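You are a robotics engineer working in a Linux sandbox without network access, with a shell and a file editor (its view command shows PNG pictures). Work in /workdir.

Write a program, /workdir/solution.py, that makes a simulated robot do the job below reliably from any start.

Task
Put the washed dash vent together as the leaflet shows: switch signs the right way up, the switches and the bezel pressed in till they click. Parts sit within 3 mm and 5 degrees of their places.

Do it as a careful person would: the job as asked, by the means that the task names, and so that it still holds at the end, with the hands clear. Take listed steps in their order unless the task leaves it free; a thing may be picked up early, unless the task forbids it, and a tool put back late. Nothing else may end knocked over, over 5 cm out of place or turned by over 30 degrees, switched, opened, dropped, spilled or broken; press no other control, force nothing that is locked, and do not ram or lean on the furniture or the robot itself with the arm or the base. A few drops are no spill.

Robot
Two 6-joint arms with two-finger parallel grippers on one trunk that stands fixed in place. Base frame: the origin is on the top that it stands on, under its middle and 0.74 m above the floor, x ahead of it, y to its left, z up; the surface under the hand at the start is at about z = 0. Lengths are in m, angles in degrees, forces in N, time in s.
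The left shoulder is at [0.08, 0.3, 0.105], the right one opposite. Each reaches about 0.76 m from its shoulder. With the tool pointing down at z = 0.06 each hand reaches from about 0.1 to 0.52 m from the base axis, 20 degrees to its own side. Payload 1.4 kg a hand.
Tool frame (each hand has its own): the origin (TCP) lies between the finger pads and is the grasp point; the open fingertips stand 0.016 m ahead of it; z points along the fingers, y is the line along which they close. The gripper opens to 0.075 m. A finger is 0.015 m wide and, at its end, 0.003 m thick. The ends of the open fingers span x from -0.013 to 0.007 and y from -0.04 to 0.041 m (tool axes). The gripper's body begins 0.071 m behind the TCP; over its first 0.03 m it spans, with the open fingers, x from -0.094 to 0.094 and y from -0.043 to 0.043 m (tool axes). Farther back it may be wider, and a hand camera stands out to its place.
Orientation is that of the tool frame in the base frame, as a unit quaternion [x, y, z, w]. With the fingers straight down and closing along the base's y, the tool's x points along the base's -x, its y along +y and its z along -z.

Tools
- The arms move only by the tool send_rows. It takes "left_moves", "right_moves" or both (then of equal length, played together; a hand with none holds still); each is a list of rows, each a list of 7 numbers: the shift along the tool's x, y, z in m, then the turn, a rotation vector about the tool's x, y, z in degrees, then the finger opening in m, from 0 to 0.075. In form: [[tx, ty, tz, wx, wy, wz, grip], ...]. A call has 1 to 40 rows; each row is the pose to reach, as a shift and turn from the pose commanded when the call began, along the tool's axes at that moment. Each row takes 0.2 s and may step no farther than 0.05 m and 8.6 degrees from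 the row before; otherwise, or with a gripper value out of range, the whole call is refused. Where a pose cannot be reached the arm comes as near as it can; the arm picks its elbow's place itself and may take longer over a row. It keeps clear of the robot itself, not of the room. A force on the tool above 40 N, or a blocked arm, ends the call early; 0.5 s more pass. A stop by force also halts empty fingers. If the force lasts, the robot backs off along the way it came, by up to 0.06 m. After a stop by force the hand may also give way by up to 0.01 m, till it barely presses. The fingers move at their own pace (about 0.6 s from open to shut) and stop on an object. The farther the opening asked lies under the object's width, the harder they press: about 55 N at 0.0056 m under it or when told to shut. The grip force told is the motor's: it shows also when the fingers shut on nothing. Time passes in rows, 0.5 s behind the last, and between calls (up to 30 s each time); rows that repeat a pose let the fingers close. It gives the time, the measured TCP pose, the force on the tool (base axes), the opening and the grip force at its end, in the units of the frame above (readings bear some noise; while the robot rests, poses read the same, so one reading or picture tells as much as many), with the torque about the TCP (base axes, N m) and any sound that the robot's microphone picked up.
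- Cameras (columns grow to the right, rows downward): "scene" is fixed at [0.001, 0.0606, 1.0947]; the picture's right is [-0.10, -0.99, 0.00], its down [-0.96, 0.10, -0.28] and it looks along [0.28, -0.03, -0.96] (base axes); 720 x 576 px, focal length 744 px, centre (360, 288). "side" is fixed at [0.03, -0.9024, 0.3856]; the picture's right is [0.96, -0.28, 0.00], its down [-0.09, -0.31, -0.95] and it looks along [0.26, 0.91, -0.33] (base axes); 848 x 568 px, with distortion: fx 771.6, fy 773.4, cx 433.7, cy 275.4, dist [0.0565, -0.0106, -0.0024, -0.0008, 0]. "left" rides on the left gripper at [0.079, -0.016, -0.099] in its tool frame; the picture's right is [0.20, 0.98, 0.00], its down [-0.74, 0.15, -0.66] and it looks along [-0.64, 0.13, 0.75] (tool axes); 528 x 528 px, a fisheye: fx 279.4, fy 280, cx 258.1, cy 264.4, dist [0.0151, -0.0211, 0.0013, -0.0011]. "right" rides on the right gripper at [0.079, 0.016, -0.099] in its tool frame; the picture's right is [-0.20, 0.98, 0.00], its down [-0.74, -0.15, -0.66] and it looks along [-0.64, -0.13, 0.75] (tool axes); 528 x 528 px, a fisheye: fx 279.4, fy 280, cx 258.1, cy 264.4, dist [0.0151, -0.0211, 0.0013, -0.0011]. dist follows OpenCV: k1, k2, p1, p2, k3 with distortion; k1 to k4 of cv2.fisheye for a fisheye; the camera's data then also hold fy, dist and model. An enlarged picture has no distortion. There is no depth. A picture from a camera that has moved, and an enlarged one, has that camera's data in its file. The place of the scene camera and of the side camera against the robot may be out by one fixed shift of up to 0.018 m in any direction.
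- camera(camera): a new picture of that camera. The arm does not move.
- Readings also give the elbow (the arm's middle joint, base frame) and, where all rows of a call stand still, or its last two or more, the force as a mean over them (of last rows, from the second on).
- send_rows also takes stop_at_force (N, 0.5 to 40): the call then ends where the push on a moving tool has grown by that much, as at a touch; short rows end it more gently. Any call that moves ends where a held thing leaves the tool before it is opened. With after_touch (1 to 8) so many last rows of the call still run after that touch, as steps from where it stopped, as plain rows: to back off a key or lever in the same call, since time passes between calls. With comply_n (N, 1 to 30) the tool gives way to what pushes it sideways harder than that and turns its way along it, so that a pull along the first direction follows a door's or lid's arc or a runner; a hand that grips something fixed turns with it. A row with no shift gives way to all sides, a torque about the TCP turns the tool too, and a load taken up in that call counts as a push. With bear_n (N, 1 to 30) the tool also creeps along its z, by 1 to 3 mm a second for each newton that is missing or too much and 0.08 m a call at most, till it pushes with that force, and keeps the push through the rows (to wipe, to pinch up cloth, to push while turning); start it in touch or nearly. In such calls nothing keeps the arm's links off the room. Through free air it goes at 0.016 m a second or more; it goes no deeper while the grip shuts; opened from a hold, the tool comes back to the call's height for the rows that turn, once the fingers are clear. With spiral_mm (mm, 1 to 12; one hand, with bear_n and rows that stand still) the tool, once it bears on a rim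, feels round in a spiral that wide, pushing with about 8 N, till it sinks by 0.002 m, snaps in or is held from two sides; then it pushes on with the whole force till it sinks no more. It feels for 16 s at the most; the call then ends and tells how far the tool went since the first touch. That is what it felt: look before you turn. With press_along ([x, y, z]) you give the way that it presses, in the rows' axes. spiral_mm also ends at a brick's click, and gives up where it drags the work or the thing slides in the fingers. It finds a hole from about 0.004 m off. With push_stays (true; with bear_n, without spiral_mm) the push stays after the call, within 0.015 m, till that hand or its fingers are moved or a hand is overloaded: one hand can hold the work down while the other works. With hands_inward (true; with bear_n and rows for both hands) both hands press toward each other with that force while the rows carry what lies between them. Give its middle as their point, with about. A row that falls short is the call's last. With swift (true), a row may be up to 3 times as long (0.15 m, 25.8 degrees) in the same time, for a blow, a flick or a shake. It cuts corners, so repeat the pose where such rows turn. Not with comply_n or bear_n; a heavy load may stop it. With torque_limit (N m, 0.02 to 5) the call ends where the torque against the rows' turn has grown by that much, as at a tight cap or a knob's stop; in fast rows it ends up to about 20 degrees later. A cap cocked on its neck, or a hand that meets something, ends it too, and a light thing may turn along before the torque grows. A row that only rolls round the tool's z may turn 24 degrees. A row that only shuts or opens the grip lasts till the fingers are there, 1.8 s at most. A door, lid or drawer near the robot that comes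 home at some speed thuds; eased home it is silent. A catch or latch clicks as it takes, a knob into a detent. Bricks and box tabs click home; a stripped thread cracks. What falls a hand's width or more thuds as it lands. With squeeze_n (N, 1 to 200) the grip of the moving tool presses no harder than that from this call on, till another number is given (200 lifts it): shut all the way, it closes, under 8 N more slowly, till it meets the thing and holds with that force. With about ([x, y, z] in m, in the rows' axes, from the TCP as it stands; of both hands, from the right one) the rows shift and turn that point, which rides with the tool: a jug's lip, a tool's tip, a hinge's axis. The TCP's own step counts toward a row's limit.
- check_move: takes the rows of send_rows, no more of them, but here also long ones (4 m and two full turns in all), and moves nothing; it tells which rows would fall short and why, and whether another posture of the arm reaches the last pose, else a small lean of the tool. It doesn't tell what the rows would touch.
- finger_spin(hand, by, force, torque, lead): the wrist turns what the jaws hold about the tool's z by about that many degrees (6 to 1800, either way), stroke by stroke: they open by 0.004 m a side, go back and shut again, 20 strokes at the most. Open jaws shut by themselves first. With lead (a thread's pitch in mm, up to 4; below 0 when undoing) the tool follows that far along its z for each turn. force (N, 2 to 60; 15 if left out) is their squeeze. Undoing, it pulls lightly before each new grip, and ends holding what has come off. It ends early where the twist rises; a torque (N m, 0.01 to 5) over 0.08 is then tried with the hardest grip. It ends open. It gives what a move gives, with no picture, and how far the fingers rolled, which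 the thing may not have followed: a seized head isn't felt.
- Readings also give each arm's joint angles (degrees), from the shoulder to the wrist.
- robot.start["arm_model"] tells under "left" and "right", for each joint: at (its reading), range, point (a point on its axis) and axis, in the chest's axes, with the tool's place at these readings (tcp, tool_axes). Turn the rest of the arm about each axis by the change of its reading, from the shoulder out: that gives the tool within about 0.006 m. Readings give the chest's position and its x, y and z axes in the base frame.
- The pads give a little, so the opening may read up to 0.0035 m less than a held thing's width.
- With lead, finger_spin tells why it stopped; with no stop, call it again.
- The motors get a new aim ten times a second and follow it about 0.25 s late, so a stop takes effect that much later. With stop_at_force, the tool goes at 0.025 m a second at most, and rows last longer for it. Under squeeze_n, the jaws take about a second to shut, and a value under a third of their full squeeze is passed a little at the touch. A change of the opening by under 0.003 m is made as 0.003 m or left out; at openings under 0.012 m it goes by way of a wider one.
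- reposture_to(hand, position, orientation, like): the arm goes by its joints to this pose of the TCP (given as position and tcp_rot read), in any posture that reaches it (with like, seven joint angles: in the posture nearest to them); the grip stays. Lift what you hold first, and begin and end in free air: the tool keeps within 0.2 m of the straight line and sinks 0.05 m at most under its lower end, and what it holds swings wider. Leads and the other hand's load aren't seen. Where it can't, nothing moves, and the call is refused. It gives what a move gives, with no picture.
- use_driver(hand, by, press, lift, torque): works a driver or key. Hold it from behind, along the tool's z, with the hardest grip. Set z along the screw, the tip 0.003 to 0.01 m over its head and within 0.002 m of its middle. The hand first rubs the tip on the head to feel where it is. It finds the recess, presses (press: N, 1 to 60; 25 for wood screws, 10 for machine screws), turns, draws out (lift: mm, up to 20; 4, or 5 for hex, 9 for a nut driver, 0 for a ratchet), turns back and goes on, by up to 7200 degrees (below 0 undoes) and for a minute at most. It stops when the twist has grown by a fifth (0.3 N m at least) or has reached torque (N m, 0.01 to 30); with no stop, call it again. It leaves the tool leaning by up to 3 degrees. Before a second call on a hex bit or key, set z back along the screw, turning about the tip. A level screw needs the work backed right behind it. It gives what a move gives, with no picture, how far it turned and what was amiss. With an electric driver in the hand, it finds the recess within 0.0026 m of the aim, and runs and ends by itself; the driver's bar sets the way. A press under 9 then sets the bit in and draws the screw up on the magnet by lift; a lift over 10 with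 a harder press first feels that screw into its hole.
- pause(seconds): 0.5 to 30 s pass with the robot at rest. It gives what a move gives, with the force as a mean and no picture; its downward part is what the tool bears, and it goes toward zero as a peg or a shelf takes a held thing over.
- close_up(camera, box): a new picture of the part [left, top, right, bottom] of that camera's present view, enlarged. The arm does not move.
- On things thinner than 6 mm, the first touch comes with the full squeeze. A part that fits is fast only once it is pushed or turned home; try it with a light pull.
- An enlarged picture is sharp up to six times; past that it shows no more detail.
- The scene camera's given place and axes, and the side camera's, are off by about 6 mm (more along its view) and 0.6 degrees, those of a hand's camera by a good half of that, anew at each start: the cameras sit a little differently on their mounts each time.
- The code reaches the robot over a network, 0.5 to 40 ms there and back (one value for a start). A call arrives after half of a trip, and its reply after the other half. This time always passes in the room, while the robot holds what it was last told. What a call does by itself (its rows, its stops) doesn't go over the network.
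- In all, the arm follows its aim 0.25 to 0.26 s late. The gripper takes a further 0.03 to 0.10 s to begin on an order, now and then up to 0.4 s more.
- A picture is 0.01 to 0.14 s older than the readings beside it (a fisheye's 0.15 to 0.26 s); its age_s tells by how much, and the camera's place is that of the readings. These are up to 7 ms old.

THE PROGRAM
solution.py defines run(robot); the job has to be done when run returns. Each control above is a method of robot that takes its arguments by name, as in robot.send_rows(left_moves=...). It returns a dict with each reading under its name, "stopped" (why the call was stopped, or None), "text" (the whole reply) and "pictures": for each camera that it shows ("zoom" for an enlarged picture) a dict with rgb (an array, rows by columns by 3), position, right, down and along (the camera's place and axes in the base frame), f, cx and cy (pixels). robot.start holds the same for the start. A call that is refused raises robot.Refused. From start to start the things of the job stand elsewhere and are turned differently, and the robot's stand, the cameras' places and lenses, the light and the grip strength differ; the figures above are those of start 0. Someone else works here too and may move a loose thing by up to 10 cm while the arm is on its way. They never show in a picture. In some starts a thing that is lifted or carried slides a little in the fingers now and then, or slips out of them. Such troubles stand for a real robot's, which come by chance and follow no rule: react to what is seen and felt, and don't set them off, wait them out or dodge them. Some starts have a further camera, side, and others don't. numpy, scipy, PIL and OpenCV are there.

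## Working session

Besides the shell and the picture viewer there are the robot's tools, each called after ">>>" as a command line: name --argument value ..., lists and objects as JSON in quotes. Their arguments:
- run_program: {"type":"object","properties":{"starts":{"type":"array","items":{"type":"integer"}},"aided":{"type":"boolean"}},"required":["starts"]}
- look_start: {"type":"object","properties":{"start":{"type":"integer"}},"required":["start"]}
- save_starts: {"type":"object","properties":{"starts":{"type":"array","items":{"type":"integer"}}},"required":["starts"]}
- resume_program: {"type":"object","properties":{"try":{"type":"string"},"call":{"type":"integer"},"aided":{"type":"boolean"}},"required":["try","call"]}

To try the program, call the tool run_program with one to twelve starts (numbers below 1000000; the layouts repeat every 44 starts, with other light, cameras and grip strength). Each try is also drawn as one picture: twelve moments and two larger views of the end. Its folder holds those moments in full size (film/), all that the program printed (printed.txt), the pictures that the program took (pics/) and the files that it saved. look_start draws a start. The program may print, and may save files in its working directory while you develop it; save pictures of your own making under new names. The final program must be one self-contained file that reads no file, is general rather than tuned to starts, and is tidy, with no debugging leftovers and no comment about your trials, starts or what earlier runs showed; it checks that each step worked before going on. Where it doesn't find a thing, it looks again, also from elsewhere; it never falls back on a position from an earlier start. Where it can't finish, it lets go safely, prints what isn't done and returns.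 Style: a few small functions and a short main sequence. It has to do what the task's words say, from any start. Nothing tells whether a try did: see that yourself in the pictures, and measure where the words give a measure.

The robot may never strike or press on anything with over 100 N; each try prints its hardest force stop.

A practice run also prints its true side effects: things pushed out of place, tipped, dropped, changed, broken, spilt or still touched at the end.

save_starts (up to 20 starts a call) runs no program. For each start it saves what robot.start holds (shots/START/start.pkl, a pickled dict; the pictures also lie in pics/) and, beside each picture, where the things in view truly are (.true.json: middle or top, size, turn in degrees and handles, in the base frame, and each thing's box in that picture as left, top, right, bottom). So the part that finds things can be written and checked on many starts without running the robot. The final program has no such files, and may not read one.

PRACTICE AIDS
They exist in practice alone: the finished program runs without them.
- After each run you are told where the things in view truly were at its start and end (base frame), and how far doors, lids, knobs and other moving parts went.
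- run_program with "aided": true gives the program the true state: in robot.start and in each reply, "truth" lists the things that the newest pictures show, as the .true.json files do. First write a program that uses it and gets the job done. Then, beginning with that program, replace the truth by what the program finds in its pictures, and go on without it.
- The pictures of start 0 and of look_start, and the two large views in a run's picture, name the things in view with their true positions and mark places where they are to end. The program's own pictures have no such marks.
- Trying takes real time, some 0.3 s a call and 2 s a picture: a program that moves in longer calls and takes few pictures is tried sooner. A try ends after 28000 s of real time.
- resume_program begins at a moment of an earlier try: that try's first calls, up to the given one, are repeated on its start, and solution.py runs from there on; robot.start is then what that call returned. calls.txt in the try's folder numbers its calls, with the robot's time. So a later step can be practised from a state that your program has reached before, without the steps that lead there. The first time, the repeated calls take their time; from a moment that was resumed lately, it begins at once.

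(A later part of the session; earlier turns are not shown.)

```bash
cd /workdir && cat src/h_plan.py src/j_bench.py
```

```text
# ---------------------------------------------------------------- choosing grips

SLACK = 6       # how far each finger stands off a part before it closes
SET_DOWN, HAND_OVER = 4.0, 4.0      # what those detours cost
AWKWARD = 18.0      # a vane is pushed rather than taken by a grip that costs more
TIGHTER = np.array([1.5, 0, 2.5, 0, 0, 0])      # a change of the joints that takes the hand nearer to the robot's body
SQUARE = [(0, 0)]       # how a hand may lean and turn off its grip
SKEWED = list(itertools.product((0, 12, -12, 22, -22), (0, 20, -20)))


def strain(arm, joints):
    """What a posture costs: more near the joints' ends, stretched, folded, across the trunk, or where it has failed."""
    room, swing, elbow = arm.chain.room(joints), joints[..., 0], joints[..., 2]
    excess = np.maximum([2 - room / 9, 2 - elbow / 25, (elbow - 130) / 10, (swing - 65) / 10], 0)
    shunned = sum(3 * np.exp(-(norm(joints - posture, axis=-1) / 30) ** 2) for posture in arm.shunned)
    return np.where(room > 3, (excess ** 2).sum(axis=0) + shunned, np.inf)


def levelled(tools, lean, yaw):
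    """The tools, turned about their pinch so that the fingers are side by side but for a skew; and their former tilts."""
    tilts = np.degrees(np.arcsin(np.clip(tools[:, 2, 1], -1, 1)))
    pinches = tools[:, :3, 3] + PINCH * tools[:, :3, 2]
    axes = rotation((0, 0, yaw)) @ rotation(unit(np.cross((0, 0, 1), tools[:, :3, 1])) * (tilts[:, None] + lean)) @ tools[:, :3, :3]
    return pose(pinches - PINCH * axes[:, :, 2], axes), tilts


def lifted(arm, tools, heights):
    """The tools that much higher. Where the wrist couldn't bend so far there, they lean outward about their pinch."""
    tools = pose(np.multiply.outer(heights, (0, 0, 1))) @ tools
    pinches = (tools @ (0, 0, PINCH, 1))[..., :3]
    axes = unit(np.cross(pinches - arm.shoulder(), (0, 0, 1)))
    leaned = pose(pinches, rotation(np.multiply.outer((0, 5, 10, 15), axes))) @ pose(-pinches) @ tools
    return np.choose((arm.chain.room(arm.solve(leaned)) > 3).argmax(axis=0)[..., None, None], leaned)


def stances(arm, ground, shape, frames, grips, lean=0, yaw=0, ask=False):
    """For parts at these poses, each with its grip: the cost, the tool's pose, and how high above it the way is free.

    With ask, the robot is asked about those postures that come near its body.
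    """
    tools, tilts = levelled(frames @ grips["pose"], lean, yaw)
    costs = strain(arm, arm.solve(tools)) + ((tilts + lean) / 12) ** 2 + 2.5 * (1 + tools[:, 2, 2]) + grips["price"]
    costs += np.where(grips["floor"] & bool(lean or yaw), np.inf, (abs(lean) + abs(yaw)) / np.where(grips["width"] > 15, 4, 8))
    lifts = np.zeros(len(tools))
    for width in np.unique(grips["width"]):
        rows = np.flatnonzero(np.isfinite(costs) & (grips["width"] == width))
        for some in np.array_split(rows, len(rows) // 500 + 1):
            tips, body = (place(tools[some], points) for points in hand_points(round(width + 2 * SLACK)))
            rise, part = np.maximum(-ground.clearance(tips, 2), 0), place(frames[some], shape.corners)
            tools[some, 2, 3] += rise
            costs[some] += np.where((rise < 4.5) & (ground.clearance(body, 4) + rise > 4), rise / 4, np.inf)
            costs[some] += 1.5 * (ground.clearance(tips, 5) + rise < -3)
            costs[some] += 4 * (ground.clearance(body, 8) + rise < 8) + (ground.clearance(body, MARGIN) < MARGIN)
            lowest = np.minimum(tips[..., 2].min(axis=1), part[..., 2].min(axis=1))
            lifts[some] = MARGIN + 4 - np.min([*(ground.clearance(points, MARGIN + 3) for points in (tips, body, part)),
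                                               tips[..., 2].min(axis=1) - part[..., 2].max(axis=1), lowest - LOOSE], axis=0)
    lifts = np.minimum(lifts, 125)
    rows = np.flatnonzero(np.isfinite(costs))
    if len(rows):
        higher = lifted(arm, tools[rows], lifts[rows])
        joints, above = arm.solve(tools[rows]), arm.solve(higher)
        costs[rows] += lifts[rows] / 60 + norm(gap(tools[rows], higher)[:, 3:], axis=1)
        costs[rows] += np.where(arm_clear(arm, ground, joints) > 0, strain(arm, above), np.inf)
        for row, low, high in zip(rows, joints, above) if ask else ():
            if costs[row] < 60 and (low[0] > 55 or low[2] > 125) and any(arm.meets_body(one + TIGHTER) for one in (low, high)):
                costs[row] += np.inf if any(arm.meets_body(one) for one in (low, high)) else 8
    return costs, tools, lifts


def efforts(arms, ground, shape, frames, grips, skews=SQUARE):
    """What it costs to take up or put down a part: by arm, pose of the part, and grip."""
    axes = frames[:, None, 2, :3, None] * grips["pose"][None, :, :3, :3]
    stations, ways = np.nonzero((axes[..., 2].sum(axis=-1) < -0.5) & (abs(axes[..., 1].sum(axis=-1)) < 0.5))
    costs = np.full((2, len(frames), len(grips)), np.inf)
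    for number, arm in enumerate(arms if len(ways) else ()):
        costs[number, stations, ways] = np.min([stances(arm, ground, shape, frames[stations], grips[ways], *skew, skews is SKEWED)[0]
                                                for skew in skews], axis=0)
    return costs


def free_spots(arms, ground, size):
    """A few places where the table is bare, within good reach of both arms or of one."""
    grid = np.array([(x, y, 0.0) for x in range(-200, 200, 15) for y in range(-540, 541, 15)])
    grid = grid[(ground.clearance(grid[:, None], size) >= 0) & (place(inv(arms[0].base), grid)[:, 0] > 90)]
    off = [abs(norm(grid - arm.shoulder() * (1, 1, 0), axis=1) - 300) for arm in arms]
    spots = []
    for costs in (np.maximum(*off), np.maximum(*off), *(one + 0.1 * two for one, two in (off, off[::-1]))):
        spots += [spot for spot in grid[np.argsort(costs)] if all(norm(spot - other) > 70 for other in spots)][:1]
    return spots


def table_poses(arms, ground, kind, rests):
    """Poses in which a part can be put down, lying in one of these ways."""
    return np.array([shift(*spot) @ turn(z=yaw) @ rest for spot in free_spots(arms, ground, int(kind.radius) + 18)
                     for yaw in range(0, 360, 20) for rest in rests]).reshape(-1, 4, 4)


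@functools.cache
def swept_hand(width):
    """The solids that a hand sweeps as it comes up to a part and closes on it."""
    wide = width + 2 * SLACK
    swept = [np.vstack(pair) for pair in zip(fingers(width), fingers(wide))] + hand_body(wide)
    return [Block(np.vstack([corners, corners - (0, 0, 60)])) for corners in swept]


def hands_fit(one, two):
    """Whether two hands can hold a part at once by these grips."""
    for first, second in ((one, two), (two, one)):
        tips, body = (place(inv(first["pose"]) @ second["pose"], points) for points in hand_points(round(second["width"] + 2 * SLACK)))
        for number, block in enumerate(swept_hand(first["width"])):
            if block.depth(tips).max() > (-4 if number < 4 else -10) or block.depth(body).max() > -10:
                return False
    return True


def air_efforts(arms, ground, grips):
    """Poses of a part in the air between the arms, and what they cost by arm, pose and grip."""
    middle = place(arms[0].stand(), (290, 0, 190))
    frames = pose(middle, Rotation.random(400, random_state=1).as_matrix())
    costs = np.full((2, len(frames), len(grips)), np.inf)
    for number, arm in enumerate(arms):
        tools = frames[:, None] @ grips["pose"]
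        rows = (tools[..., 1, 2] * arm.sign < -0.25) & (tools[..., 2, 2] < 0.2) & (tools[..., 0, 2] > -0.3)
        joints = arm.solve(tools[rows])
        clear = (arm_clear(arm, ground, joints) > 0) & (ground.clearance(place(tools[rows], np.vstack(hand_body(40))), 50) > 30)
        behind = strain(arm, arm.solve(tools[rows] @ shift(z=-90)))
        costs[number][rows] = np.where(clear, strain(arm, joints) + behind + np.maximum(tools[rows][:, 2, 2] + 0.5, 0), np.inf)
    return frames, costs + grips["price"]


class Step:
    """Which arm is to hold a part by which grip, and what comes next: "seat", "table" or "hand" at a pose, or "push" by a stroke."""

    def __init__(self, arm, grip, action, frame, next_grip=None):
        self.arm, self.grip, self.action, self.frame, self.next_grip = arm, grip, action, frame, next_grip


def plan(arms, ground, part, grips, starts, goals):
    """The first step of the cheapest way to one of the goal poses; starts is the cost of each arm's first grip."""
    direct = efforts(arms, ground, part.shape, goals, grips) + np.where(grips["seats"], 0, np.inf)
    ahead = direct.min(axis=1)
    if (starts + ahead).min() < starts.min() + ahead.min() + SET_DOWN:
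        side, way = np.unravel_index((starts + ahead).argmin(), starts.shape)
        return Step(arms[side], grips[way], "seat", goals[direct[side, :, way].argmin()])
    spots = table_poses(arms, ground, part.kind, part.kind.steady)
    table, (places, air) = efforts(arms, ground, part.shape, spots, grips), air_efforts(arms, ground, grips)
    meet = np.array([(air[0, :, way, None] + air[1]).min(axis=0) for way in range(len(grips))])
    meet[np.isfinite(meet) & ~fitting_pairs(part.kind, grips, np.isfinite(meet))] = np.inf
    for _ in range(4):
        by_table = table + (table + ahead[:, None]).min(axis=(0, 2))[:, None] + SET_DOWN
        by_hand = np.array([meet + ahead[1], meet.T + ahead[0]]) + HAND_OVER
        options = np.array([direct.min(axis=1), by_table.min(axis=1, initial=np.inf), by_hand.min(axis=2)])
        ahead = options.min(axis=0)
    action, side, way = np.unravel_index((options + starts).argmin(), options.shape)
    note("plan", part.kind.name, "cost %.1f" % (options + starts).min(), "first %.1f" % starts[side, way])
    if np.isinf(options[action, side, way] + starts[side, way]):
        raise Setback(f"no grip gets the {part.kind.name} to its place")
    if action == 0:
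        return Step(arms[side], grips[way], "seat", goals[direct[side, :, way].argmin()])
    if action == 1:
        return Step(arms[side], grips[way], "table", spots[by_table[side, :, way].argmin()])
    taken = by_hand[side, way].argmin()
    return Step(arms[side], grips[way], "hand", places[(air[side, :, way] + air[1 - side, :, taken]).argmin()], grips[taken])


def first_grips(arms, ground, part, skews=SQUARE):
    """What it costs to take up a part, by arm and grip. Edge to edge, one that is propped up would slip out."""
    costs = efforts(arms, ground, part.shape, part.frame[None], part.kind.grips, skews)[:, 0]
    return costs + AWKWARD * (part.kind.grips["floor"] & (ground.clearance(part.corners() * (1, 1, 0), 3) < 0))


def pushes(arms, ground, part):
    """Ways to push a part over bare table: a pose of the fingertips behind it, their stroke, and what a grip costs after it."""
    points, tips = place(part.frame, part.shape.points), grips((0, 0, 5), "y", 0, range(-36, 37, 18), floor=True)
    for way, length in itertools.product(yaws(range(0, 360, 15))[:, :3, 0], (40, 70)):
        inline = (points - part.middle())[abs(np.cross(points - part.middle(), way)[:, 2]) < 8]
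        behind = part.middle() * (1, 1, 0) + way * ((inline @ way).min() - 16)
        path = pose(np.outer(np.arange(10, length - 9, 5), way))
        if ground.clearance(place(path, np.vstack([points, behind])), 2).min() > min(0, points[:, 2].min()) - 2.5:
            cost = min(first_grips(arms, ground, Part(part.kind, path[-1] @ part.frame)).min(), 2 * AWKWARD) + 70 / length
            for yaw, tip in itertools.product(yaws(range(0, 180, 30)), tips):
                yield np.array((inv(part.frame) @ pose(behind) @ yaw @ tip["pose"], *tip.tolist()[1:]), GRIP), pose(length * way), cost


def plan_push(arms, ground, with_part, part, limit):
    """The cheapest push that takes a part to where it can be gripped, if one costs less than the limit."""
    if ways := list(pushes(arms, ground, part)):
        tips, strokes, after = map(np.array, zip(*ways))
        rows, ends = np.arange(len(ways)), ((with_part, pose(np.zeros((len(ways), 3))) @ part.frame), (ground, strokes @ part.frame))
        for ask in (False, True):
            costs = after[rows] + [np.maximum(*(stances(arm, under, part.shape, frames[rows], tips[rows], ask=ask)[0]
                                                for under, frames in ends)) for arm in arms]
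            note("  pushes", len(ways), np.sort(costs.min(axis=0))[:60:6])
            order = costs.min(axis=0).argsort()[:80]
            rows, costs = rows[order], costs[:, order]
        if costs.min() < limit:
            return Step(arms[costs[:, 0].argmin()], tips[rows[0]], "push", strokes[rows[0]])


def fitting_pairs(kind, grips, wanted):
    """For the wanted pairs of grips, whether two hands can use them at once."""
    fits = np.zeros(wanted.shape, bool)
    for one, two in zip(*np.nonzero(np.triu(wanted | wanted.T))):
        if (one, two) not in kind.fitting or two >= len(kind.grips):
            kind.fitting[one, two] = hands_fit(grips[one], grips[two])
        fits[one, two] = fits[two, one] = kind.fitting[one, two]
    return fits

# ---------------------------------------------------------------- the bench

LOOKOUTS = [(-90, 90), (110, 90), (0, 380), (250, 300), (-170, 200), (0, 0)]     # where each hand looks, on its own side


def viewpoints(slant, distances=(200, 240, 280), rolls=(0,)):
    """Poses of a tool whose camera looks at the origin, from that many degrees off the upright."""
    return [turn(y=180 - slant) @ shift(z=-distance) @ turn(z=roll) @ turn(y=aside) @ shift(-79, 0, 99)
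            for distance in distances for roll in rolls for aside in (22, 10, 0)]


STEEP, SHALLOW, FROM_AFAR = viewpoints(30), viewpoints(45), viewpoints(55, (280, 340, 400), range(0, 360, 45))
BROADSIDE = yaws((45, 135, 70, 90, 110, 250, 270, 290, 225, 315))


class Bench:
    """The robot, and what it knows of the things on the table."""

    def __init__(self, robot):
        self.scene, self.arms = SceneCamera(robot), [Arm(robot, side) for side in ("left", "right")]
        self.base, self.leaflet = self.scene.base(), self.scene.leaflet()
        self.fixed = [(SURROUNDS, np.eye(4)), (TRUNK, self.base), (LEAFLET_STAND, self.leaflet)]
        self.parts, self.missed, self.stale, self.dropped = [], [], True, False
        self.watcher = None     # the arm whose camera looks at a vane in the other hand
        self.latest = self.arms[0], PARKED      # the arm that was last sent somewhere, and its posture there
        for arm in self.arms:
            arm.base = self.base

    def other(self, arm):
        return self.arms[arm is self.arms[0]]

    def holder(self, part):
        return next((arm for arm in self.arms if arm.load is part), None)

    def lying(self, without=None):
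        """The parts that no hand holds."""
        return [part for part in self.parts if part is not without and not self.holder(part)]

    def loose(self, kind):
        return [part for part in self.parts if part.kind is kind and not part.seated]

    def forget(self, part):
        self.parts.remove(part)
        self.missed.append(part)
        self.stale = True

    def ground(self, without=None):
        return Ground(self.fixed + [(part.shape, part.frame) for part in self.lying(without)])

    def go(self, arm, joints):
        if arm.chain.room(joints) < 1:
            raise Setback(f"the {arm.side} arm can't reach there")
        arm.travel(route(arm, self.other(arm), self.ground(), joints))

    def park(self, arm):
        if np.abs(arm.joints - PARKED).max() > 5:
            self.go(arm, PARKED)

    def visit(self, arm, tool):
        """Takes a hand to a pose, with an empty other arm out of its way, and finds where it truly is."""
        if not self.other(arm).load:
            self.park(self.other(arm))
        self.latest = arm, arm.solve(tool)
        self.go(*self.latest)
        if arm.mounted < 0.7 and not arm.load:
            arm.find_mount()
        self.locate(arm)

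    def approach(self, arms, tools, opening, depth=0):
        """Takes an empty hand to the easiest of these poses that is clear, and from which it could go that deep."""
        ground, costs = self.ground(), []
        free = ground.clearance(place(tools, np.vstack(hand_points(opening))), 40) > 30
        for arm in arms:
            joints, other = arm.solve(tools), self.other(arm)
            clear = (arm_clear(arm, ground, joints) > 0) & (not other.load or apart(arm.balls(joints), other.balls(other.joints)) > 30)
            cost = strain(arm, joints) + strain(arm, arm.solve(shift(z=-depth) @ tools)) + 5 * tools[:, 2, 2] + tools[:, 2, 3] / 100
            costs.append(np.where(free & clear, cost + norm(joints - arm.joints, axis=1) / 80, np.inf))
        if np.isinf(np.min(costs)):
            raise Setback("no hand gets there")
        side, way = np.unravel_index(np.argmin(costs), np.shape(costs))
        arms[side].grip = opening
        self.visit(arms[side], tools[way])
        return arms[side], tools[way]

    def overlook(self, arms, frame, sides=EVERY_WAY, views=STEEP + SHALLOW):
        """Takes a hand to where its camera has a good view of a place, from one of these sides; gives its arm."""
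        return self.approach(arms, (frame @ sides[:, None] @ views).reshape(-1, 4, 4), 40)[0]

    def hiding(self, arm, without=None):
        """The things that may hide something from a hand's camera, with their poses in its frame."""
        near = [part for part in self.lying(without) if norm(part.frame[:2, 3] - arm.tool()[:2, 3]) < 160 or part.on_housing()]
        held = [(arm.load.shape, inv(arm.hold["pose"] @ arm.mount))] if arm.load not in (None, without) else []
        other = self.other(arm)
        return [(part.shape, inv(arm.eye()) @ part.frame) for part in near] + held + [
            (hand_shape(round(other.opening)), inv(arm.eye()) @ other.tool())]

    def locate(self, arm):
        """Corrects an arm's errors from where its camera sees the housing and the racks."""
        picture, expected, hiding = arm.look(), inv(arm.eye()), self.hiding(arm)
        doubt = 4 * arm.doubt_at(np.eye(4)) + spread(1, 1, 1, 0.05, 0.05, 0.05)
        fit = search_edges(picture, FIXTURES, [expected], 12, doubt, hiding, 2, 2)
        if fit.support < 0.72 and len(picture.edges_of(FIXTURES, expected, hiding)[0]) > 300:
            wider = search_widely(picture, FIXTURES, expected, arm.eye_slopes() @ FIRST_DOUBT @ arm.eye_slopes().T, hiding)
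            note("  locate wider %.2f %.2f" % (fit.support, wider.support))
            lost = fit.support < 0.58
            if wider.support > max(fit.support + 0.1, 0.7 if lost else 0.77):
                fit, arm.doubt = wider, arm.doubt + FIRST_DOUBT / 4
            elif lost:
                raise Setback(f"the {arm.side} camera doesn't make out the housing and the racks")
        before = arm.tool()
        if fit.support > 0.62 and fit.least > 0.4 and fit.count > 60:
            arm.learn(fit)
        note("  locate", arm.side, "%.2f %.2f" % (fit.support, fit.least), fit.count, gap(before, arm.tool()))

    def register(self, arm, picture):
        """Corrects an arm's errors from a close picture of the housing."""
        doubt = 4 * arm.doubt_at(np.eye(4)) + spread(0.5, 0.5, 0.5, 0.05, 0.05, 0.05)
        fit = fit_edges(picture, HOUSING, inv(arm.eye()), doubt, self.hiding(arm), (12, 6, 3, 2))
        before = arm.tool()
        if fit.support > 0.6 and fit.count > 40:
            arm.learn(fit)
        note("  register %.2f" % fit.support, fit.count, gap(before, arm.tool()))

    def trust(self, camera, part):
        """Lowers a find's score where it can't lie, where none was found before, or where a close look should show it better."""
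        sunk = Ground(self.fixed).clearance(place(part.frame, part.shape.points)[:, None], 0) < -14
        if sunk.mean() > 0.2 or (camera is not self.scene and part.score < 0.5):
            part.score = 0
        elif camera is self.scene:
            part.score *= 0.6 ** sum(other.kind is part.kind and norm(other.middle() - part.middle()) < 20 for other in self.missed)
        return part

    def search(self, camera):
        """Looks through a camera for the parts that are still missing; after a drop, also on top of the housing."""
        bodies = [box(100, 294, (0, TOP)), box(50, 336, (0, 27)), place(self.leaflet @ LEANING, LEAFLET.corners)]
        bodies += [place(self.base, solid.corners) for solid in TRUNK.solids[1:]]
        bodies += [middle + box(*[1.4 * size] * 3) for arm in self.arms if arm is not camera
                   for middle, size in zip(arm.balls(arm.joints), BALLS)]
        seated = [place(part.frame, solid.corners) for part in self.parts if part.seated for solid in part.shape.solids]
        overview = Overview(camera)
        for region, hiding in [(~ON_TOP, bodies), (ON_TOP, seated)][:1 + self.dropped]:
            overview.keep_to(region, hiding)
            for kind, count in KINDS.items():
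                if missing := count - sum(part.kind is kind for part in self.parts):
                    self.parts += overview.find(kind, missing, self.lying(), functools.partial(self.trust, camera))
        note("survey", [(part.kind.name[:4], *part.frame[:3, 3].round().astype(int).tolist(), round(float(part.score), 2)) for part in self.lying() if not part.seated])

    def survey(self, kind):
        """Finds the loose parts anew. If none of this kind shows, the hands go and look."""
        for arm in self.arms:
            self.park(arm)
        self.parts, self.stale = [part for part in self.parts if part.seated], False
        self.search(self.scene)
        for (x, y), arm in itertools.product(LOOKOUTS, self.arms):
            if self.loose(kind):
                return
            with contextlib.suppress(Setback):
                self.search(self.overlook([arm], shift(x, arm.sign * y, 40)))
        raise Setback(f"no {kind.name} is to be seen")
```

```bash
cd /workdir && ls -la runs/064_start120 runs/063_start120 | head -40; cat lg.sh; cat src/k_seeing.py src/l_skills.py src/m_main.py
```

```text
runs/063_start120:
total 238812
drwxr-xr-x   4 agent agent    16384 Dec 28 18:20 .
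drwxr-xr-x 238 agent agent    12288 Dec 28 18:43 ..
-rw-r--r--   1 agent agent   196882 Jan  1  1970 calls.txt
drwxr-xr-x   2 agent agent     4096 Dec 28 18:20 film
-rw-r--r--   1 agent agent  1225632 Jan  1  1970 film.png
-rw-r--r--   1 agent agent   141099 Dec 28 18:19 log.txt
drwxr-xr-x   2 agent agent    61440 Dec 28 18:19 pics
-rw-r--r--   1 agent agent     1441 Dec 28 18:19 printed.txt
-rw-r--r--   1 agent agent    75975 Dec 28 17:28 s001_sight.jpg
-rw-r--r--   1 agent agent   440162 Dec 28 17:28 s001_sight.pkl
-rw-r--r--   1 agent agent    58537 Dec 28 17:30 s002_sight.jpg
-rw-r--r--   1 agent agent   340411 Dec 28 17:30 s002_sight.pkl
-rw-r--r--   1 agent agent    59668 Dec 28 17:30 s003_sight.jpg
-rw-r--r--   1 agent agent   351166 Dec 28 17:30 s003_sight.pkl
-rw-r--r--   1 agent agent    59131 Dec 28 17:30 s004_hold.jpg
-rw-r--r--   1 agent agent   349798 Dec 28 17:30 s004_hold.pkl
-rw-r--r--   1 agent agent    82080 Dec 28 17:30 s005_hold.jpg
-rw-r--r--   1 agent agent   414361 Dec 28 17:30 s005_hold.pkl
-rw-r--r--   1 agent agent    85436 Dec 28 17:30 s006_sight.jpg
-rw-r--r--   1 agent agent   463010 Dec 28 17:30 s006_sight.pkl
-rw-r--r--   1 agent agent    82747 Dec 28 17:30 s007_sight.jpg
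-rw-r--r--   1 agent agent   455748 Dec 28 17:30 s007_sight.pkl
-rw-r--r--   1 agent agent    81577 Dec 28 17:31 s008_hold.jpg
-rw-r--r--   1 agent agent   461187 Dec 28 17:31 s008_hold.pkl
-rw-r--r--   1 agent agent    81678 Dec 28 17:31 s009_hold.jpg
-rw-r--r--   1 agent agent   425266 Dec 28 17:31 s009_hold.pkl
-rw-r--r--   1 agent agent    78942 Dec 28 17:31 s010_across.jpg
-rw-r--r--   1 agent agent   379922 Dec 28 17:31 s010_across.pkl
-rw-r--r--   1 agent agent    80945 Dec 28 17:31 s011_hold.jpg
-rw-r--r--   1 agent agent   426616 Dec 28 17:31 s011_hold.pkl
-rw-r--r--   1 agent agent    79976 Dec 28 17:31 s012_across.jpg
-rw-r--r--   1 agent agent   381151 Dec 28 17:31 s012_across.pkl
-rw-r--r--   1 agent agent    78732 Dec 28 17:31 s013_hold.jpg
-rw-r--r--   1 agent agent   423176 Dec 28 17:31 s013_hold.pkl
-rw-r--r--   1 agent agent    81746 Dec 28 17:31 s014_across.jpg
-rw-r--r--   1 agent agent   377836 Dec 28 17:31 s014_across.pkl
-rw-r--r--   1 agent agent    78807 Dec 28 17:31 s015_inspect.jpg
-rw-r--r--   1 agent agent   437310 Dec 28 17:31 s015_inspect.pkl
#!/bin/bash
# lg.sh run_dir from to  : compact log
grep -v examine $1/log.txt | sed -e ':a;N;$!ba;s/\n *\[\(s[0-9]*\)_[a-z]*\]/ \1/g' | sed 's/  */ /g; s/\[ /[/g; s/\. / /g; s/ \]/]/g' | cut -c1-${W:-170} | awk -v a=${2:-0} -v b=${3:-99999} '{t=$1+0; if ($1 ~ /^[0-9.]+$/) last=t; if (last>=a && last<=b) print}'

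# ---------------------------------------------------------------- looking closely

class Glance:
    """An enlarged picture of a hand's camera, in which a part is sought up to that many mm from where it was."""

    def __init__(self, bench, arm, part, margin):
        self.picture, self.kind = arm.look(around(part.corners(), margin + 5)), part.kind
        if part.on_housing():
            bench.register(arm, self.picture)
        self.back, self.seated = inv(arm.eye()), [other for other in bench.parts if other.seated]
        self.hiding = bench.hiding(arm, part) + [(HOUSING if part.on_housing() else FIXTURES, self.back)]
        self.scale = self.picture.focal[0] / norm(place(self.back, part.middle()))

    def seek(self, guesses, reach, doubt, tries=4):
        """The best fit within reach mm of the guessed poses, with its pose in the work frame."""
        fit = search_edges(self.picture, self.kind.shape, self.back @ guesses, reach * self.scale, doubt, self.hiding,
                           tries=tries, possible=self.possible)
        fit = right_way_round(self.picture, self.kind, fit, self.hiding)
        fit.frame = inv(self.back) @ fit.frame
        return fit

    def possible(self, fit):
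        """Whether the part would be clear of the housing and of the other parts there."""
        part = Part(self.kind, inv(self.back) @ fit.frame)
        in_housing = HOUSING.solids[0].pierced(place(part.frame, part.shape.points))
        return not in_housing and not any(part.holds(other.middle()) for other in self.seated)


def right_way_round(picture, kind, fit, hiding=()):
    """A fit, or a turn of it that has the same outline and suits the sign better."""
    fits = [fit_edges(picture, kind.shape, fit.frame @ guise, spread(*[1] * 6), hiding, (4, 2)) for guise in kind.guises]
    len(fits) > 1 and note("  guises %.2f |" % fit.score, " ".join("%.2f" % one.score for one in fits))
    return best(fits) if best(fits).score > max(fits[0].score, fit.score, 0.5) + 0.05 else fit


def sight(bench, arm, part, off):
    """Finds a part again with a hand's camera. It may lie that many mm from where it was seen."""
    if (lowest := part.corners()[:, 2].min()) < (0 if part.at_home() else 7):
        part.frame = shift(z=-lowest) @ part.frame
    glance, axes = Glance(bench, arm, part, off), pose(axes=part.frame[:3, :3])
    holder = bench.holder(part)
    raised, play = holder or part.on_housing(), 0.7 if part.at_home() else off
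    doubt = told_in(axes, spread(play, play, *((off, 5, 5) if raised else (0.6, 2.5, 2.5)), play)) + 4 * arm.doubt_at(part.frame)
    fit = glance.seek(part.frame @ inv(axes) @ yaws(np.array((0, -0.6, 0.6)) * play) @ axes, off, doubt)
    if off > 5 and not raised and (fit.support < 0.65 or fit.score < 0.7 and not part.at_home() or not part.sighted):
        anyhow = glance.seek(lying_at(part.kind, part.middle()), part.kind.leeway - 4, spread(5, 5, 5, 8, 8, 8), tries=14)
        note("  sight any %.2f %.2f" % (anyhow.support, anyhow.least), "first %.2f %.2f" % (fit.support, fit.least))
        fit = anyhow if anyhow.score > fit.score + (0.12 if part.sighted else 0.02) else fit
    note("  sight", part.kind.name, "%.2f %.2f" % (fit.support, fit.least), fit.count, np.r_[(fit.frame - part.frame)[:3, 3], gap(part.frame, fit.frame)[3:]], vs(part, fit.frame))
    snap("sight", glance.picture, [(part.shape, glance.back @ fit.frame)], glance.hiding, back=glance.back, guess=part.frame, off=off, kind=part.kind.name)
    if fit.score < 0.35 or fit.least < 0.25 and not part.sighted:
        if not raised:
            bench.forget(part)
        raise Setback(f"the {part.kind.name} is not where it was")
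    turned = part.sighted and not part.is_near(fit.frame, np.inf, 25)
    part.move(fit.frame)
    part.sighted = True
    if turned:
        if holder:
            holder.hold["pose"], holder.play = inv(part.frame) @ holder.tool(), 3
        raise Setback(f"the {part.kind.name} doesn't lie as it did")


def check_hold(arm, picture=None, hiding=(), widely=True):
    """Finds how a part lies in the fingers: as it did, unless it has plainly slid."""
    kind, back, play = arm.load.kind, inv(arm.mount), arm.play
    in_tool, pinched = inv(arm.hold["pose"]), shift(z=-PINCH) @ inv(arm.hold["pose"])
    picture = picture or arm.look(around(place(arm.tool() @ in_tool, kind.shape.corners), 12))
    scale = picture.focal[0] / norm((back @ in_tool)[:3, 3])
    doubt = told_in(pinched, spread(play, 0.4, play, 1.2, 1.7 * play, 0.8))
    fit = search_edges(picture, kind.shape, [back @ in_tool], play * scale, doubt, hiding, 3 if play > 1 else 1, 2)
    if fit.score < 0.7 and widely:
        guesses = [back @ shift(z=PINCH) @ turn(y=slid) @ turn(x=lean) @ pinched for slid in range(-42, 43, 6) for lean in (0, 11, -11)]
        slid = search_edges(picture, kind.shape, guesses, 18 * scale, told_in(pinched, spread(6, 0.7, 6, 4, 5, 1.5)), hiding, tries=10)
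        note("  hold wider %.2f %.2f" % (slid.support, slid.least), slid.count, "first %.2f %.2f" % (fit.support, fit.least))
        if slid.count > 70 and slid.score > max(fit.score + 0.15, 0.62) and slid.support > fit.support + 0.08:
            fit = slid
    fit = right_way_round(picture, kind, fit, hiding)
    found = kind.twin(arm.mount @ fit.frame, in_tool)
    note("  hold %.2f %.2f" % (fit.support, fit.least), fit.count, gap(np.eye(4), shift(z=-PINCH) @ found @ inv(pinched)), "op %.1f" % arm.opening, vs(arm.load, arm.eye() @ fit.frame))
    snap("hold", picture, [(kind.shape, fit.frame)], hiding, mount=arm.mount, taken=inv(in_tool), eye=arm.eye(), kind=kind.name)
    if fit.score > 0.45:
        arm.hold["pose"], arm.play = inv(found), 0.4 if fit.score > 0.65 else play
        if norm(gap(in_tool, found)[3:]) > 25:
            raise Setback(f"the {kind.name} doesn't lie in the fingers as it should")


def check_across(bench, arm):
    """Has the watcher find how a vane has slid and tipped in the fingers, whose own camera sees it only edge-on."""
    part, pinch, pinched = arm.load, arm.tool() @ shift(z=PINCH), shift(z=-PINCH) @ inv(arm.hold["pose"])
    part.frame = pinch @ pinched
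    glance = Glance(bench, bench.watcher, part, 30)
    guesses = np.array([pinch @ turn(y=slid) @ pinched for slid in range(-24, 25, 4)])
    fit = glance.seek(guesses, 8, told_in(pinched, spread(4, 0.6, 4, 1.5, 4, 0.8)), tries=6)
    slid = gap(pinch, fit.frame @ inv(pinched)) * (1, 0, 1, 0, 1, 0)
    note("  across %.2f %.2f" % (fit.support, fit.least), fit.count, gap(pinch, fit.frame @ inv(pinched)), vs(part, fit.frame))
    snap("across", glance.picture, [(part.shape, glance.back @ fit.frame)], glance.hiding, back=glance.back, pinch=pinch, pinched=pinched, kind=part.kind.name)
    if fit.score > 0.55:
        arm.hold["pose"] = inv(shift(z=PINCH) @ twist(slid) @ pinched)


def aim_at(bench, arm, goal):
    """Looks at the held part and the housing together; tells how far the part is from a pose."""
    corners = place(np.array([goal, arm.tool() @ inv(arm.hold["pose"])]), arm.load.shape.corners).reshape(-1, 3)
    picture = arm.look(around(np.vstack([corners, goal[:3, 3] + box(70, 70, 0)]), 8))
    bench.register(arm, picture)
    check_hold(arm, picture, [(HOUSING, inv(arm.eye()))], widely=not bench.watcher)
    if bench.watcher:
        check_across(bench, arm)
    note("  aim off", gap(goal, arm.tool() @ inv(arm.hold["pose"])))
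    return gap(goal, arm.tool() @ inv(arm.hold["pose"]))


def caught_at(kind, seat):
    """Poses in which a part may be caught on its way into its seat."""
    return np.array([shift(z=up) @ seat @ turn(x=roll) @ turn(y=pitch) for up in np.arange(2, kind.travel + 12, 8)
                     for roll in (0, 12, -12, 28, -28) for pitch in (0, 6, -6, 14, -14, 24, -24)])


def inspect(bench, part, seat):
    """Looks at a part on the housing, from several sides if need be, and tells whether it is in its seat."""
    for needed in (0.7, 0.6, 0.6, 0.5):
        arm = bench.overlook(bench.arms, pose(part.frame[:3, 3], seat[:3, :3]), BROADSIDE[2:-2], STEEP)
        glance = Glance(bench, arm, part, 25)
        fit = glance.seek(seat[None], 0.5, spread(0.7, 0.5, 0.7, 3, 1, 0.7) + arm.doubt_at(seat), tries=1)
        note("  inspect", part.kind.name, "seat %.2f %.2f" % (fit.support, fit.least), fit.count, gap(seat, fit.frame), vs(part, seat))
        snap("inspect", glance.picture, [(part.shape, glance.back @ fit.frame)], glance.hiding, back=glance.back, seat=seat, kind=part.kind.name)
        if fit.support < 0.6:
            astray = best(glance.seek(guesses, 15, spread(4, 4, 4, 10, 6, 6), tries=25)
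                          for guesses in (caught_at(part.kind, seat), lying_at(part.kind, part.middle())))
            note("  astray %.2f %.2f" % (astray.support, astray.least), astray.count, gap(seat, astray.frame), vs(part, astray.frame))
            snap("astray", glance.picture, [(part.shape, glance.back @ astray.frame)], glance.hiding)
            fit = astray if astray.score > max(fit.support + 0.1, needed) else fit
        if fit.support > 0.52:
            part.move(fit.frame)
            return part.is_near(seat, 3.5, 10)
        arm.shunned.append(arm.joints)
    bench.forget(part)
    bench.dropped = True
    raise Setback(f"the {part.kind.name} is not to be seen on the housing")

# ---------------------------------------------------------------- taking and putting

def stance(bench, arm, part, frame, grip, skews=SQUARE):
    """The tool's pose for a part at a pose, how high above that the way is free, and the skew that it takes."""
    ground = bench.ground(part)
    options = [(*stances(arm, ground, part.shape, frame[None], np.array([grip]), *skew, skews is SKEWED), skew) for skew in skews]
    costs, tools, lifts, skew = min(options, key=lambda option: option[0][0])
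    if np.isinf(costs[0]):
        raise Setback(f"the {arm.side} hand has no room at the {part.kind.name}")
    return tools[0], lifts[0], skew


def holds(arm, grip):
    return max(grip["width"] - 4, 1.2) < arm.opening < grip["width"] + 2.5


def close_on(arm, part, grip):
    """Shuts the fingers on a part. It comes into line between them or jams askew, in which case it can't be seated so."""
    arm.set_grip(0)
    note("  closed %.1f of %.1f" % (arm.opening, grip["width"]))
    if not holds(arm, grip):
        arm.set_grip(grip["width"] + 2 * SLACK)
        part.sighted = False
        raise Setback(f"the {arm.side} hand missed the {part.kind.name}")
    pinch = grip["pose"] @ shift(z=PINCH)
    off = gap(pinch, inv(part.frame) @ arm.tool() @ shift(z=PINCH))
    askew = norm(off[[3, 5]]) > 7 and arm.opening > grip["width"] - 0.45
    arm.load, arm.hold, arm.play = part, grip.copy(), 1.5
    arm.hold["pose"] = pinch @ twist(off * (1, 0, 1, askew, 1, askew)) @ shift(z=-PINCH)
    arm.hold["seats"] &= not askew
    askew and note("  askew", off)


def let_go(arm, frame, slack=SLACK):
    """Opens the fingers on a part that is to come to rest at a pose."""
    arm.load.frame, arm.load = frame, None
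    arm.set_grip(arm.hold["width"] + 2 * slack)


def rise(arm, height):
    start = arm.tool()
    arm.glide(lifted(arm, start, min(height, 18)))
    if height > 20:
        arm.glide(lifted(arm, start, height), 20)


def back_off(arm):
    arm.glide(arm.tool() @ shift(z=-20))
    arm.glide(arm.tool() @ shift(z=-70), 15)


def come_to(bench, arm, part, grip):
    """Brings a hand's open fingers to a grip on a lying part, and tells how high above that the way is free."""
    arm.grip = grip["width"] + 2 * SLACK
    tool, lift, skew = stance(bench, arm, part, part.frame, grip, SKEWED)
    note("pick", part.kind.name, arm.side, part.frame[:3, 3], "width", grip["width"], "tool z", tool[:3, 2] * 10, skew)
    bench.visit(arm, lifted(arm, tool, lift))
    sight(bench, arm, part, 12)
    tool, lift, _ = stance(bench, arm, part, part.frame, grip, [skew])
    above = part.corners()[:, 2].max() + 8 - place(tool, (0, 0, 16))[2]
    arm.reach(lifted(arm, tool, min(above, lift)), 12)
    sight(bench, arm, part, 4)
    tool, lift, _ = stance(bench, arm, part, part.frame, grip, [skew])
    arm.reach(tool)
    if norm(gap(tool, arm.tool())[:3]) > 6:
        raise Setback(f"the {arm.side} hand doesn't get to the {part.kind.name}")
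    if grip["floor"] and (floor := bench.ground(part).clearance(place(arm.tool(), hand_points(round(arm.opening))[0]), 1)) < 11:
        arm.glide(shift(z=-floor - 3.5) @ arm.tool())
    return lift


def pick(bench, arm, part, grip):
    lift = come_to(bench, arm, part, grip)
    close_on(arm, part, grip)
    rise(arm, lift)
    check_hold(arm)


def push(bench, arm, part, grip, stroke):
    lift = come_to(bench, arm, part, grip)
    note("push", stroke[:3, 3])
    part.frame, part.sighted = pose(-10 * unit(stroke[:3, 3])) @ stroke @ part.frame, False
    arm.glide(shift(z=-3) @ stroke @ arm.tool(), 3)
    rise(arm, lift)


def bring(bench, arm, frame):
    """Takes the held part to where it is free above a pose, and tells how high that is."""
    tool, lift, _ = stance(bench, arm, arm.load, frame, arm.hold)
    bench.visit(arm, lifted(arm, tool, lift))
    return lift


def put_down(bench, arm, frame):
    note("put down", arm.load.kind.name, frame[:3, 3])
    lift = bring(bench, arm, frame)
    check_hold(arm)
    tool = stance(bench, arm, arm.load, frame, arm.hold)[0]
    arm.reach(shift(z=12) @ tool, 12)
    arm.glide(shift(z=-2.5) @ tool, 4)
    let_go(arm, frame)
    rise(arm, lift)


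def set_aside(bench, arm):
    """Puts the held part on the table in whichever way is easiest; if need be from just above it, or as it hangs."""
    part, ground = arm.load, bench.ground()
    hanging = resting(part.shape, turn(y=180) @ pose(axes=arm.hold["pose"][:3, :3].T))
    for rests, height in itertools.product(((part.kind.rests[:, None] @ EITHER_WAY).reshape(-1, 4, 4), [hanging]), (0, 5, 15)):
        frames = table_poses(bench.arms, ground, part.kind, rests)
        costs = efforts(bench.arms, ground, part.shape, shift(z=height) @ frames, np.array([arm.hold]))[bench.arms.index(arm), :, 0]
        if np.isfinite(costs).any():
            break
    put_down(bench, arm, shift(z=height) @ frames[costs.argmin()])
    part.frame, part.sighted = frames[costs.argmin()], False


def hand_over(bench, giver, frame, grip):
    note("hand over", giver.load.kind.name, "from", giver.side)
    part, taker = giver.load, bench.other(giver)
    bench.visit(giver, frame @ giver.hold["pose"])
    check_hold(giver)
    part.frame, taker.grip = giver.tool() @ inv(giver.hold["pose"]), grip["width"] + 2 * SLACK
    bench.go(taker, taker.solve(part.frame @ grip["pose"] @ shift(z=-90)))
    bench.locate(taker)
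    for off, behind in ((16, 25), (4, 0)):
        sight(bench, taker, part, off)
        taker.reach(part.frame @ grip["pose"] @ shift(z=-behind), 10 if behind else 6)
    close_on(taker, part, grip)
    let_go(giver, part.frame)
    back_off(giver)
    bench.park(giver)
    check_hold(taker)


# ---------------------------------------------------------------- seating

def hover(bench, arm, goal, height):
    """Holds a part still at that height over a pose, and looks how it is placed."""
    arm.reach(shift(z=height) @ goal @ arm.hold["pose"], 12)
    arm.settle(shift(z=height) @ goal @ arm.hold["pose"])
    aim_at(bench, arm, goal)


def lower(bench, arm, goal, beyond):
    """Lowers a part to a pose, aiming that far beyond it, and tells how far off it has come to rest."""
    arm.glide(shift(z=-beyond) @ goal @ arm.hold["pose"], 3.5)
    return aim_at(bench, arm, goal)


def drop_in(bench, arm, seat, mouth):
    """Sets a vane's tabs on their slots, lets it go and nudges it to both sides, so that it drops."""
    for along in (0, 0, 1.5, -1.5, 3, -3):
        hover(bench, arm, mouth @ shift(x=along), 20)
        off = lower(bench, arm, mouth @ shift(x=along), 2)
        if 2 < off[2] < 7:
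            off = lower(bench, arm, mouth @ shift(x=along), 5)
        if off[2] < 2 and abs(off[0]) < 1.3 and abs(off[1]) < 3.5 and norm(off[3:]) < 6:
            break
    else:
        raise Setback(f"the {arm.load.kind.name} doesn't go in")
    let_go(arm, seat, 3)
    start = shift(z=-3) @ arm.tool()
    for side in (1, -1, 0):
        arm.glide(start @ shift(y=side * 7), 2)
    arm.set_grip(arm.hold["width"] + 2 * SLACK)


def feel_in(bench, arm, seat, mouth):
    """Sets a part on the mouth of its place, feels round till it sinks in, and lets it go in its seat."""
    for _ in range(3):
        hover(bench, arm, mouth, 8)
        height = lower(bench, arm, mouth, 7)[2]
        if height > -3:
            if not arm.send([arm.aim] * 3, bear_n=6, spiral_mm=3, press_along=(-arm.tool()[2, :3]).tolist()):
                arm.send([arm.solve(shift(z=-15) @ arm.tool())], stop_at_force=1)
            height = aim_at(bench, arm, mouth)[2]
        if height < -1.5 and lower(bench, arm, seat, 2)[2] < max(5, arm.load.kind.travel / 2):
            return let_go(arm, seat, 4)
    raise Setback(f"the {arm.load.kind.name} doesn't go in")


def fit_in(bench, arm, seat, twin):
    """Puts the held part in its seat; twin is the pose at the seat's mouth in which its grip was planned."""
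    kind, mouth = arm.load.kind, shift(z=arm.load.kind.travel) @ seat
    arm.hold["pose"] = inv(mouth) @ twin @ arm.hold["pose"]
    note("seat", kind.name, arm.side, mouth[:3, 3], "tool z", (mouth @ arm.hold["pose"])[:3, 2] * 10)
    for one in bench.arms:
        one.clicked = False
    bring(bench, arm, mouth)
    bench.watcher = None
    if kind.name.endswith("vane"):
        with contextlib.suppress(Setback):
            bench.watcher = bench.overlook([bench.other(arm)], mouth, BROADSIDE, FROM_AFAR)
        note("  watcher", bench.watcher and (bench.watcher.eye()[:3, 3], bench.watcher.joints))
    aim_at(bench, arm, mouth)
    (drop_in if kind.name.endswith("vane") else feel_in)(bench, arm, seat, mouth)
    rise(arm, 35)


def press(arm):
    """Presses straight down, harder and harder, till it clicks or the force is high; then eases off."""
    start = arm.aim
    for aim in arm.chain.solve(pose(np.outer(np.arange(8, 121, 8), (0, 0, -1))) @ arm.chain.forward(start)):
        if arm.chain.room(aim) < 0.5 or arm.send([aim] * 3) or arm.clicked or arm.force[2] > 37:
            break
        note("   press", arm.force, place(arm.tool(), (0, 0, 16)))
    note("  pressed", arm.clicked, arm.force, place(arm.tool(), (0, 0, 16)))
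    arm.send(arm.spaced([arm.aim, start, start], 20))


def come_down(bench, spot, opening, depth):
    """Brings the fingertips of a hand that could go that much deeper to 5 mm over a place; gives the arm and its pose there."""
    tools = np.array([shift(z=45) @ spot @ way @ turn(y=180 + tilt) @ shift(z=-16) for way in EITHER_WAY for tilt in (0, 12, -12)])
    arm, tool = bench.approach(bench.arms, tools, opening, 45 + depth)
    arm.reach(shift(z=-30) @ tool, 12)
    bench.register(arm, arm.look(spot[:3, 3] + box(110, 110, 0)))
    arm.reach(shift(z=-40) @ tool)
    return arm, shift(z=-45) @ tool


def straighten(bench, seat):
    """Squeezes the knob of a slider that leans in its slots."""
    arm, tool = come_down(bench, shift(z=0.5) @ seat, 22, 0)
    arm.settle(tool)
    note("  straighten", gap(tool, arm.tool()))
    for opening in (0, 22):
        arm.set_grip(opening)
    rise(arm, 30)


def press_home(bench, kind, seat):
    """Presses a part with the fingertips until it clicks; a next try is made in another posture."""
    arm, tool = come_down(bench, seat, kind.push, 90)
    arm.glide(tool)
    press(arm)
    rise(arm, 30)
    arm.shunned.append(bench.latest[1])

# ---------------------------------------------------------------- the job

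SLIDERS = [(SLIDER, shift(0, y, 72.5) @ ACROSS) for y in (67, -67)]     # they tip easily, so they are looked at again
JOB = [*((SHORT, shift(0, y, 42.8)) for y in (86, 48, -48, -86)),
       *SLIDERS,
       *((LONG, shift(x, y, 72.5) @ ACROSS) for y in (67, -67) for x in (23, -23)),
       *((THUMBWHEEL, shift(0, y, 62)) for y in (131, -131)),
       (HAZARD_SWITCH, shift(27, 0, 81)), (DEMISTER_SWITCH, shift(0, 0, 81)), (LOCK_SWITCH, shift(-27, 0, 81)),
       *SLIDERS, (FRONT, shift(z=75.5)), *SLIDERS]


def calibrate(bench, arm):
    """Finds a hand's camera on its hand, and the arm's errors over the housing."""
    for x, y in ((0, 160), (-20, 0)):
        bench.overlook([arm], shift(x, arm.sign * y, TOP + 20))


def next_step(bench, part, seat):
    ground, grips = bench.ground(part), part.kind.grips
    if holder := bench.holder(part):
        grips = np.append(grips, holder.hold)
        starts = np.full((2, len(grips)), np.inf)
        starts[bench.arms.index(holder), -1] = 0
    else:
        starts = first_grips(bench.arms, ground, part, SKEWED)
        if starts.min() >= (AWKWARD if part.kind.name.endswith("vane") else np.inf) and not part.on_housing():
            note("  awkward %.1f" % starts.min())
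            if step := plan_push(bench.arms, ground, bench.ground(), part, starts.min()):
                return step
            if np.isinf(starts.min()):
                bench.forget(part)
    return plan(bench.arms, ground, part, grips, starts, shift(z=part.kind.travel) @ seat @ part.kind.twins)


def advance(bench, part, seat):
    """Takes a part one step nearer to its seat."""
    if not (part.on_housing() or bench.holder(part)):
        if not part.sighted:
            sight(bench, bench.overlook(bench.arms, shift(*part.middle())), part, 12)
        for arm in bench.arms if place(inv(bench.base), part.middle())[0] < 200 else ():
            bench.park(arm)
    step = next_step(bench, part, seat)
    if step.action == "push":
        push(bench, step.arm, part, step.grip, step.frame)
    elif step.arm.load is not part:
        pick(bench, step.arm, part, step.grip)
    elif step.action == "table":
        put_down(bench, step.arm, step.frame)
    elif step.action == "hand":
        hand_over(bench, step.arm, step.frame, step.next_grip)
    else:
        fit_in(bench, step.arm, seat, step.frame)


def choose(bench, kind, seat):
    """The part to go on with: one that is in this seat or under way, else the least tried of its kind."""
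    for part in bench.parts:
        if part.kind is kind and (part.is_near(seat, 1, 1) if part.seated else bench.holder(part) or part.on_housing()):
            return part
    for part in bench.loose(kind):
        if part.tries >= 4:
            bench.forget(part)
    if bench.stale or not bench.loose(kind):
        bench.survey(kind)
    return min(bench.loose(kind), key=lambda part: (part.tries, -part.score))


def install(bench, kind, seat):
    """Sees to it that a part of this kind sits upright in this seat and, if it is one that clicks, has clicked."""
    part = choose(bench, kind, seat)
    part.seated, part.tries = False, part.tries + 1
    if part.tries % 4 == 0 and bench.holder(part):
        set_aside(bench, bench.holder(part))
    for _ in range(8):
        if bench.holder(part) or not part.on_housing() or not inspect(bench, part, seat):
            advance(bench, part, seat)
        elif kind is SLIDER and not part.is_near(seat, 3.5, 3):
            straighten(bench, seat)
        elif kind.push is not None and not any(arm.clicked for arm in bench.arms):
            press_home(bench, kind, seat)
        else:
            part.frame, part.seated = seat, True
            return
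    raise Setback(f"the {kind.name} doesn't get to its place")


def withdraw(bench, arm):
    """Takes a hand clear of what it was at, and finds out whether it still holds its part."""
    arm.send([arm.aim])
    if (part := arm.load) and not holds(arm, arm.hold):
        let_go(arm, arm.tool() @ inv(arm.hold["pose"]))
        bench.dropped = True
        if not part.on_housing() or part.middle()[2] > TOP + 40:
            bench.forget(part)
    if not arm.load and bench.other(arm).load and norm((arm.tool() - bench.other(arm).tool())[:3, 3]) < 100:
        back_off(arm)
    if (room := bench.ground().clearance(place(arm.tool(), bulk(arm)), MARGIN)) < MARGIN:
        rise(arm, min(MARGIN + 10 - room, 60))
    if arm.joints[2] > 120 and not arm.load:
        bench.park(arm)


def persist(bench, action, *arguments, tries=4):
    """Does something, and after each setback again in another posture; tells whether it got done."""
    for arm in bench.arms:
        arm.shunned.clear()
    for _ in range(tries):
        try:
            action(bench, *arguments)
            return True
        except Exception as trouble:
            note("SETBACK", repr(trouble), [(one.name, one.lineno) for one in traceback.extract_tb(trouble.__traceback__)[-4:]])
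            print("setback:", trouble)
        arm, posture = bench.latest
        arm.shunned.append(posture)
        for arm in bench.arms:
                withdraw(bench, arm)
    return False


def run(robot):
    bench, steps = Bench(robot), list(JOB)
    for arm in bench.arms:
        persist(bench, calibrate, arm)
    while steps and persist(bench, install, *steps[0], tries=16):
        steps.pop(0)
    for arm in bench.arms:
        if arm.load:
            persist(bench, set_aside, arm)
        persist(bench, Bench.park, arm)
    missing = [kind.name for kind, count in KINDS.items() if sum(part.kind is kind and part.seated for part in bench.parts) < count]
    print("not done: " + ", ".join(missing) if missing else "the vent is put together")
```

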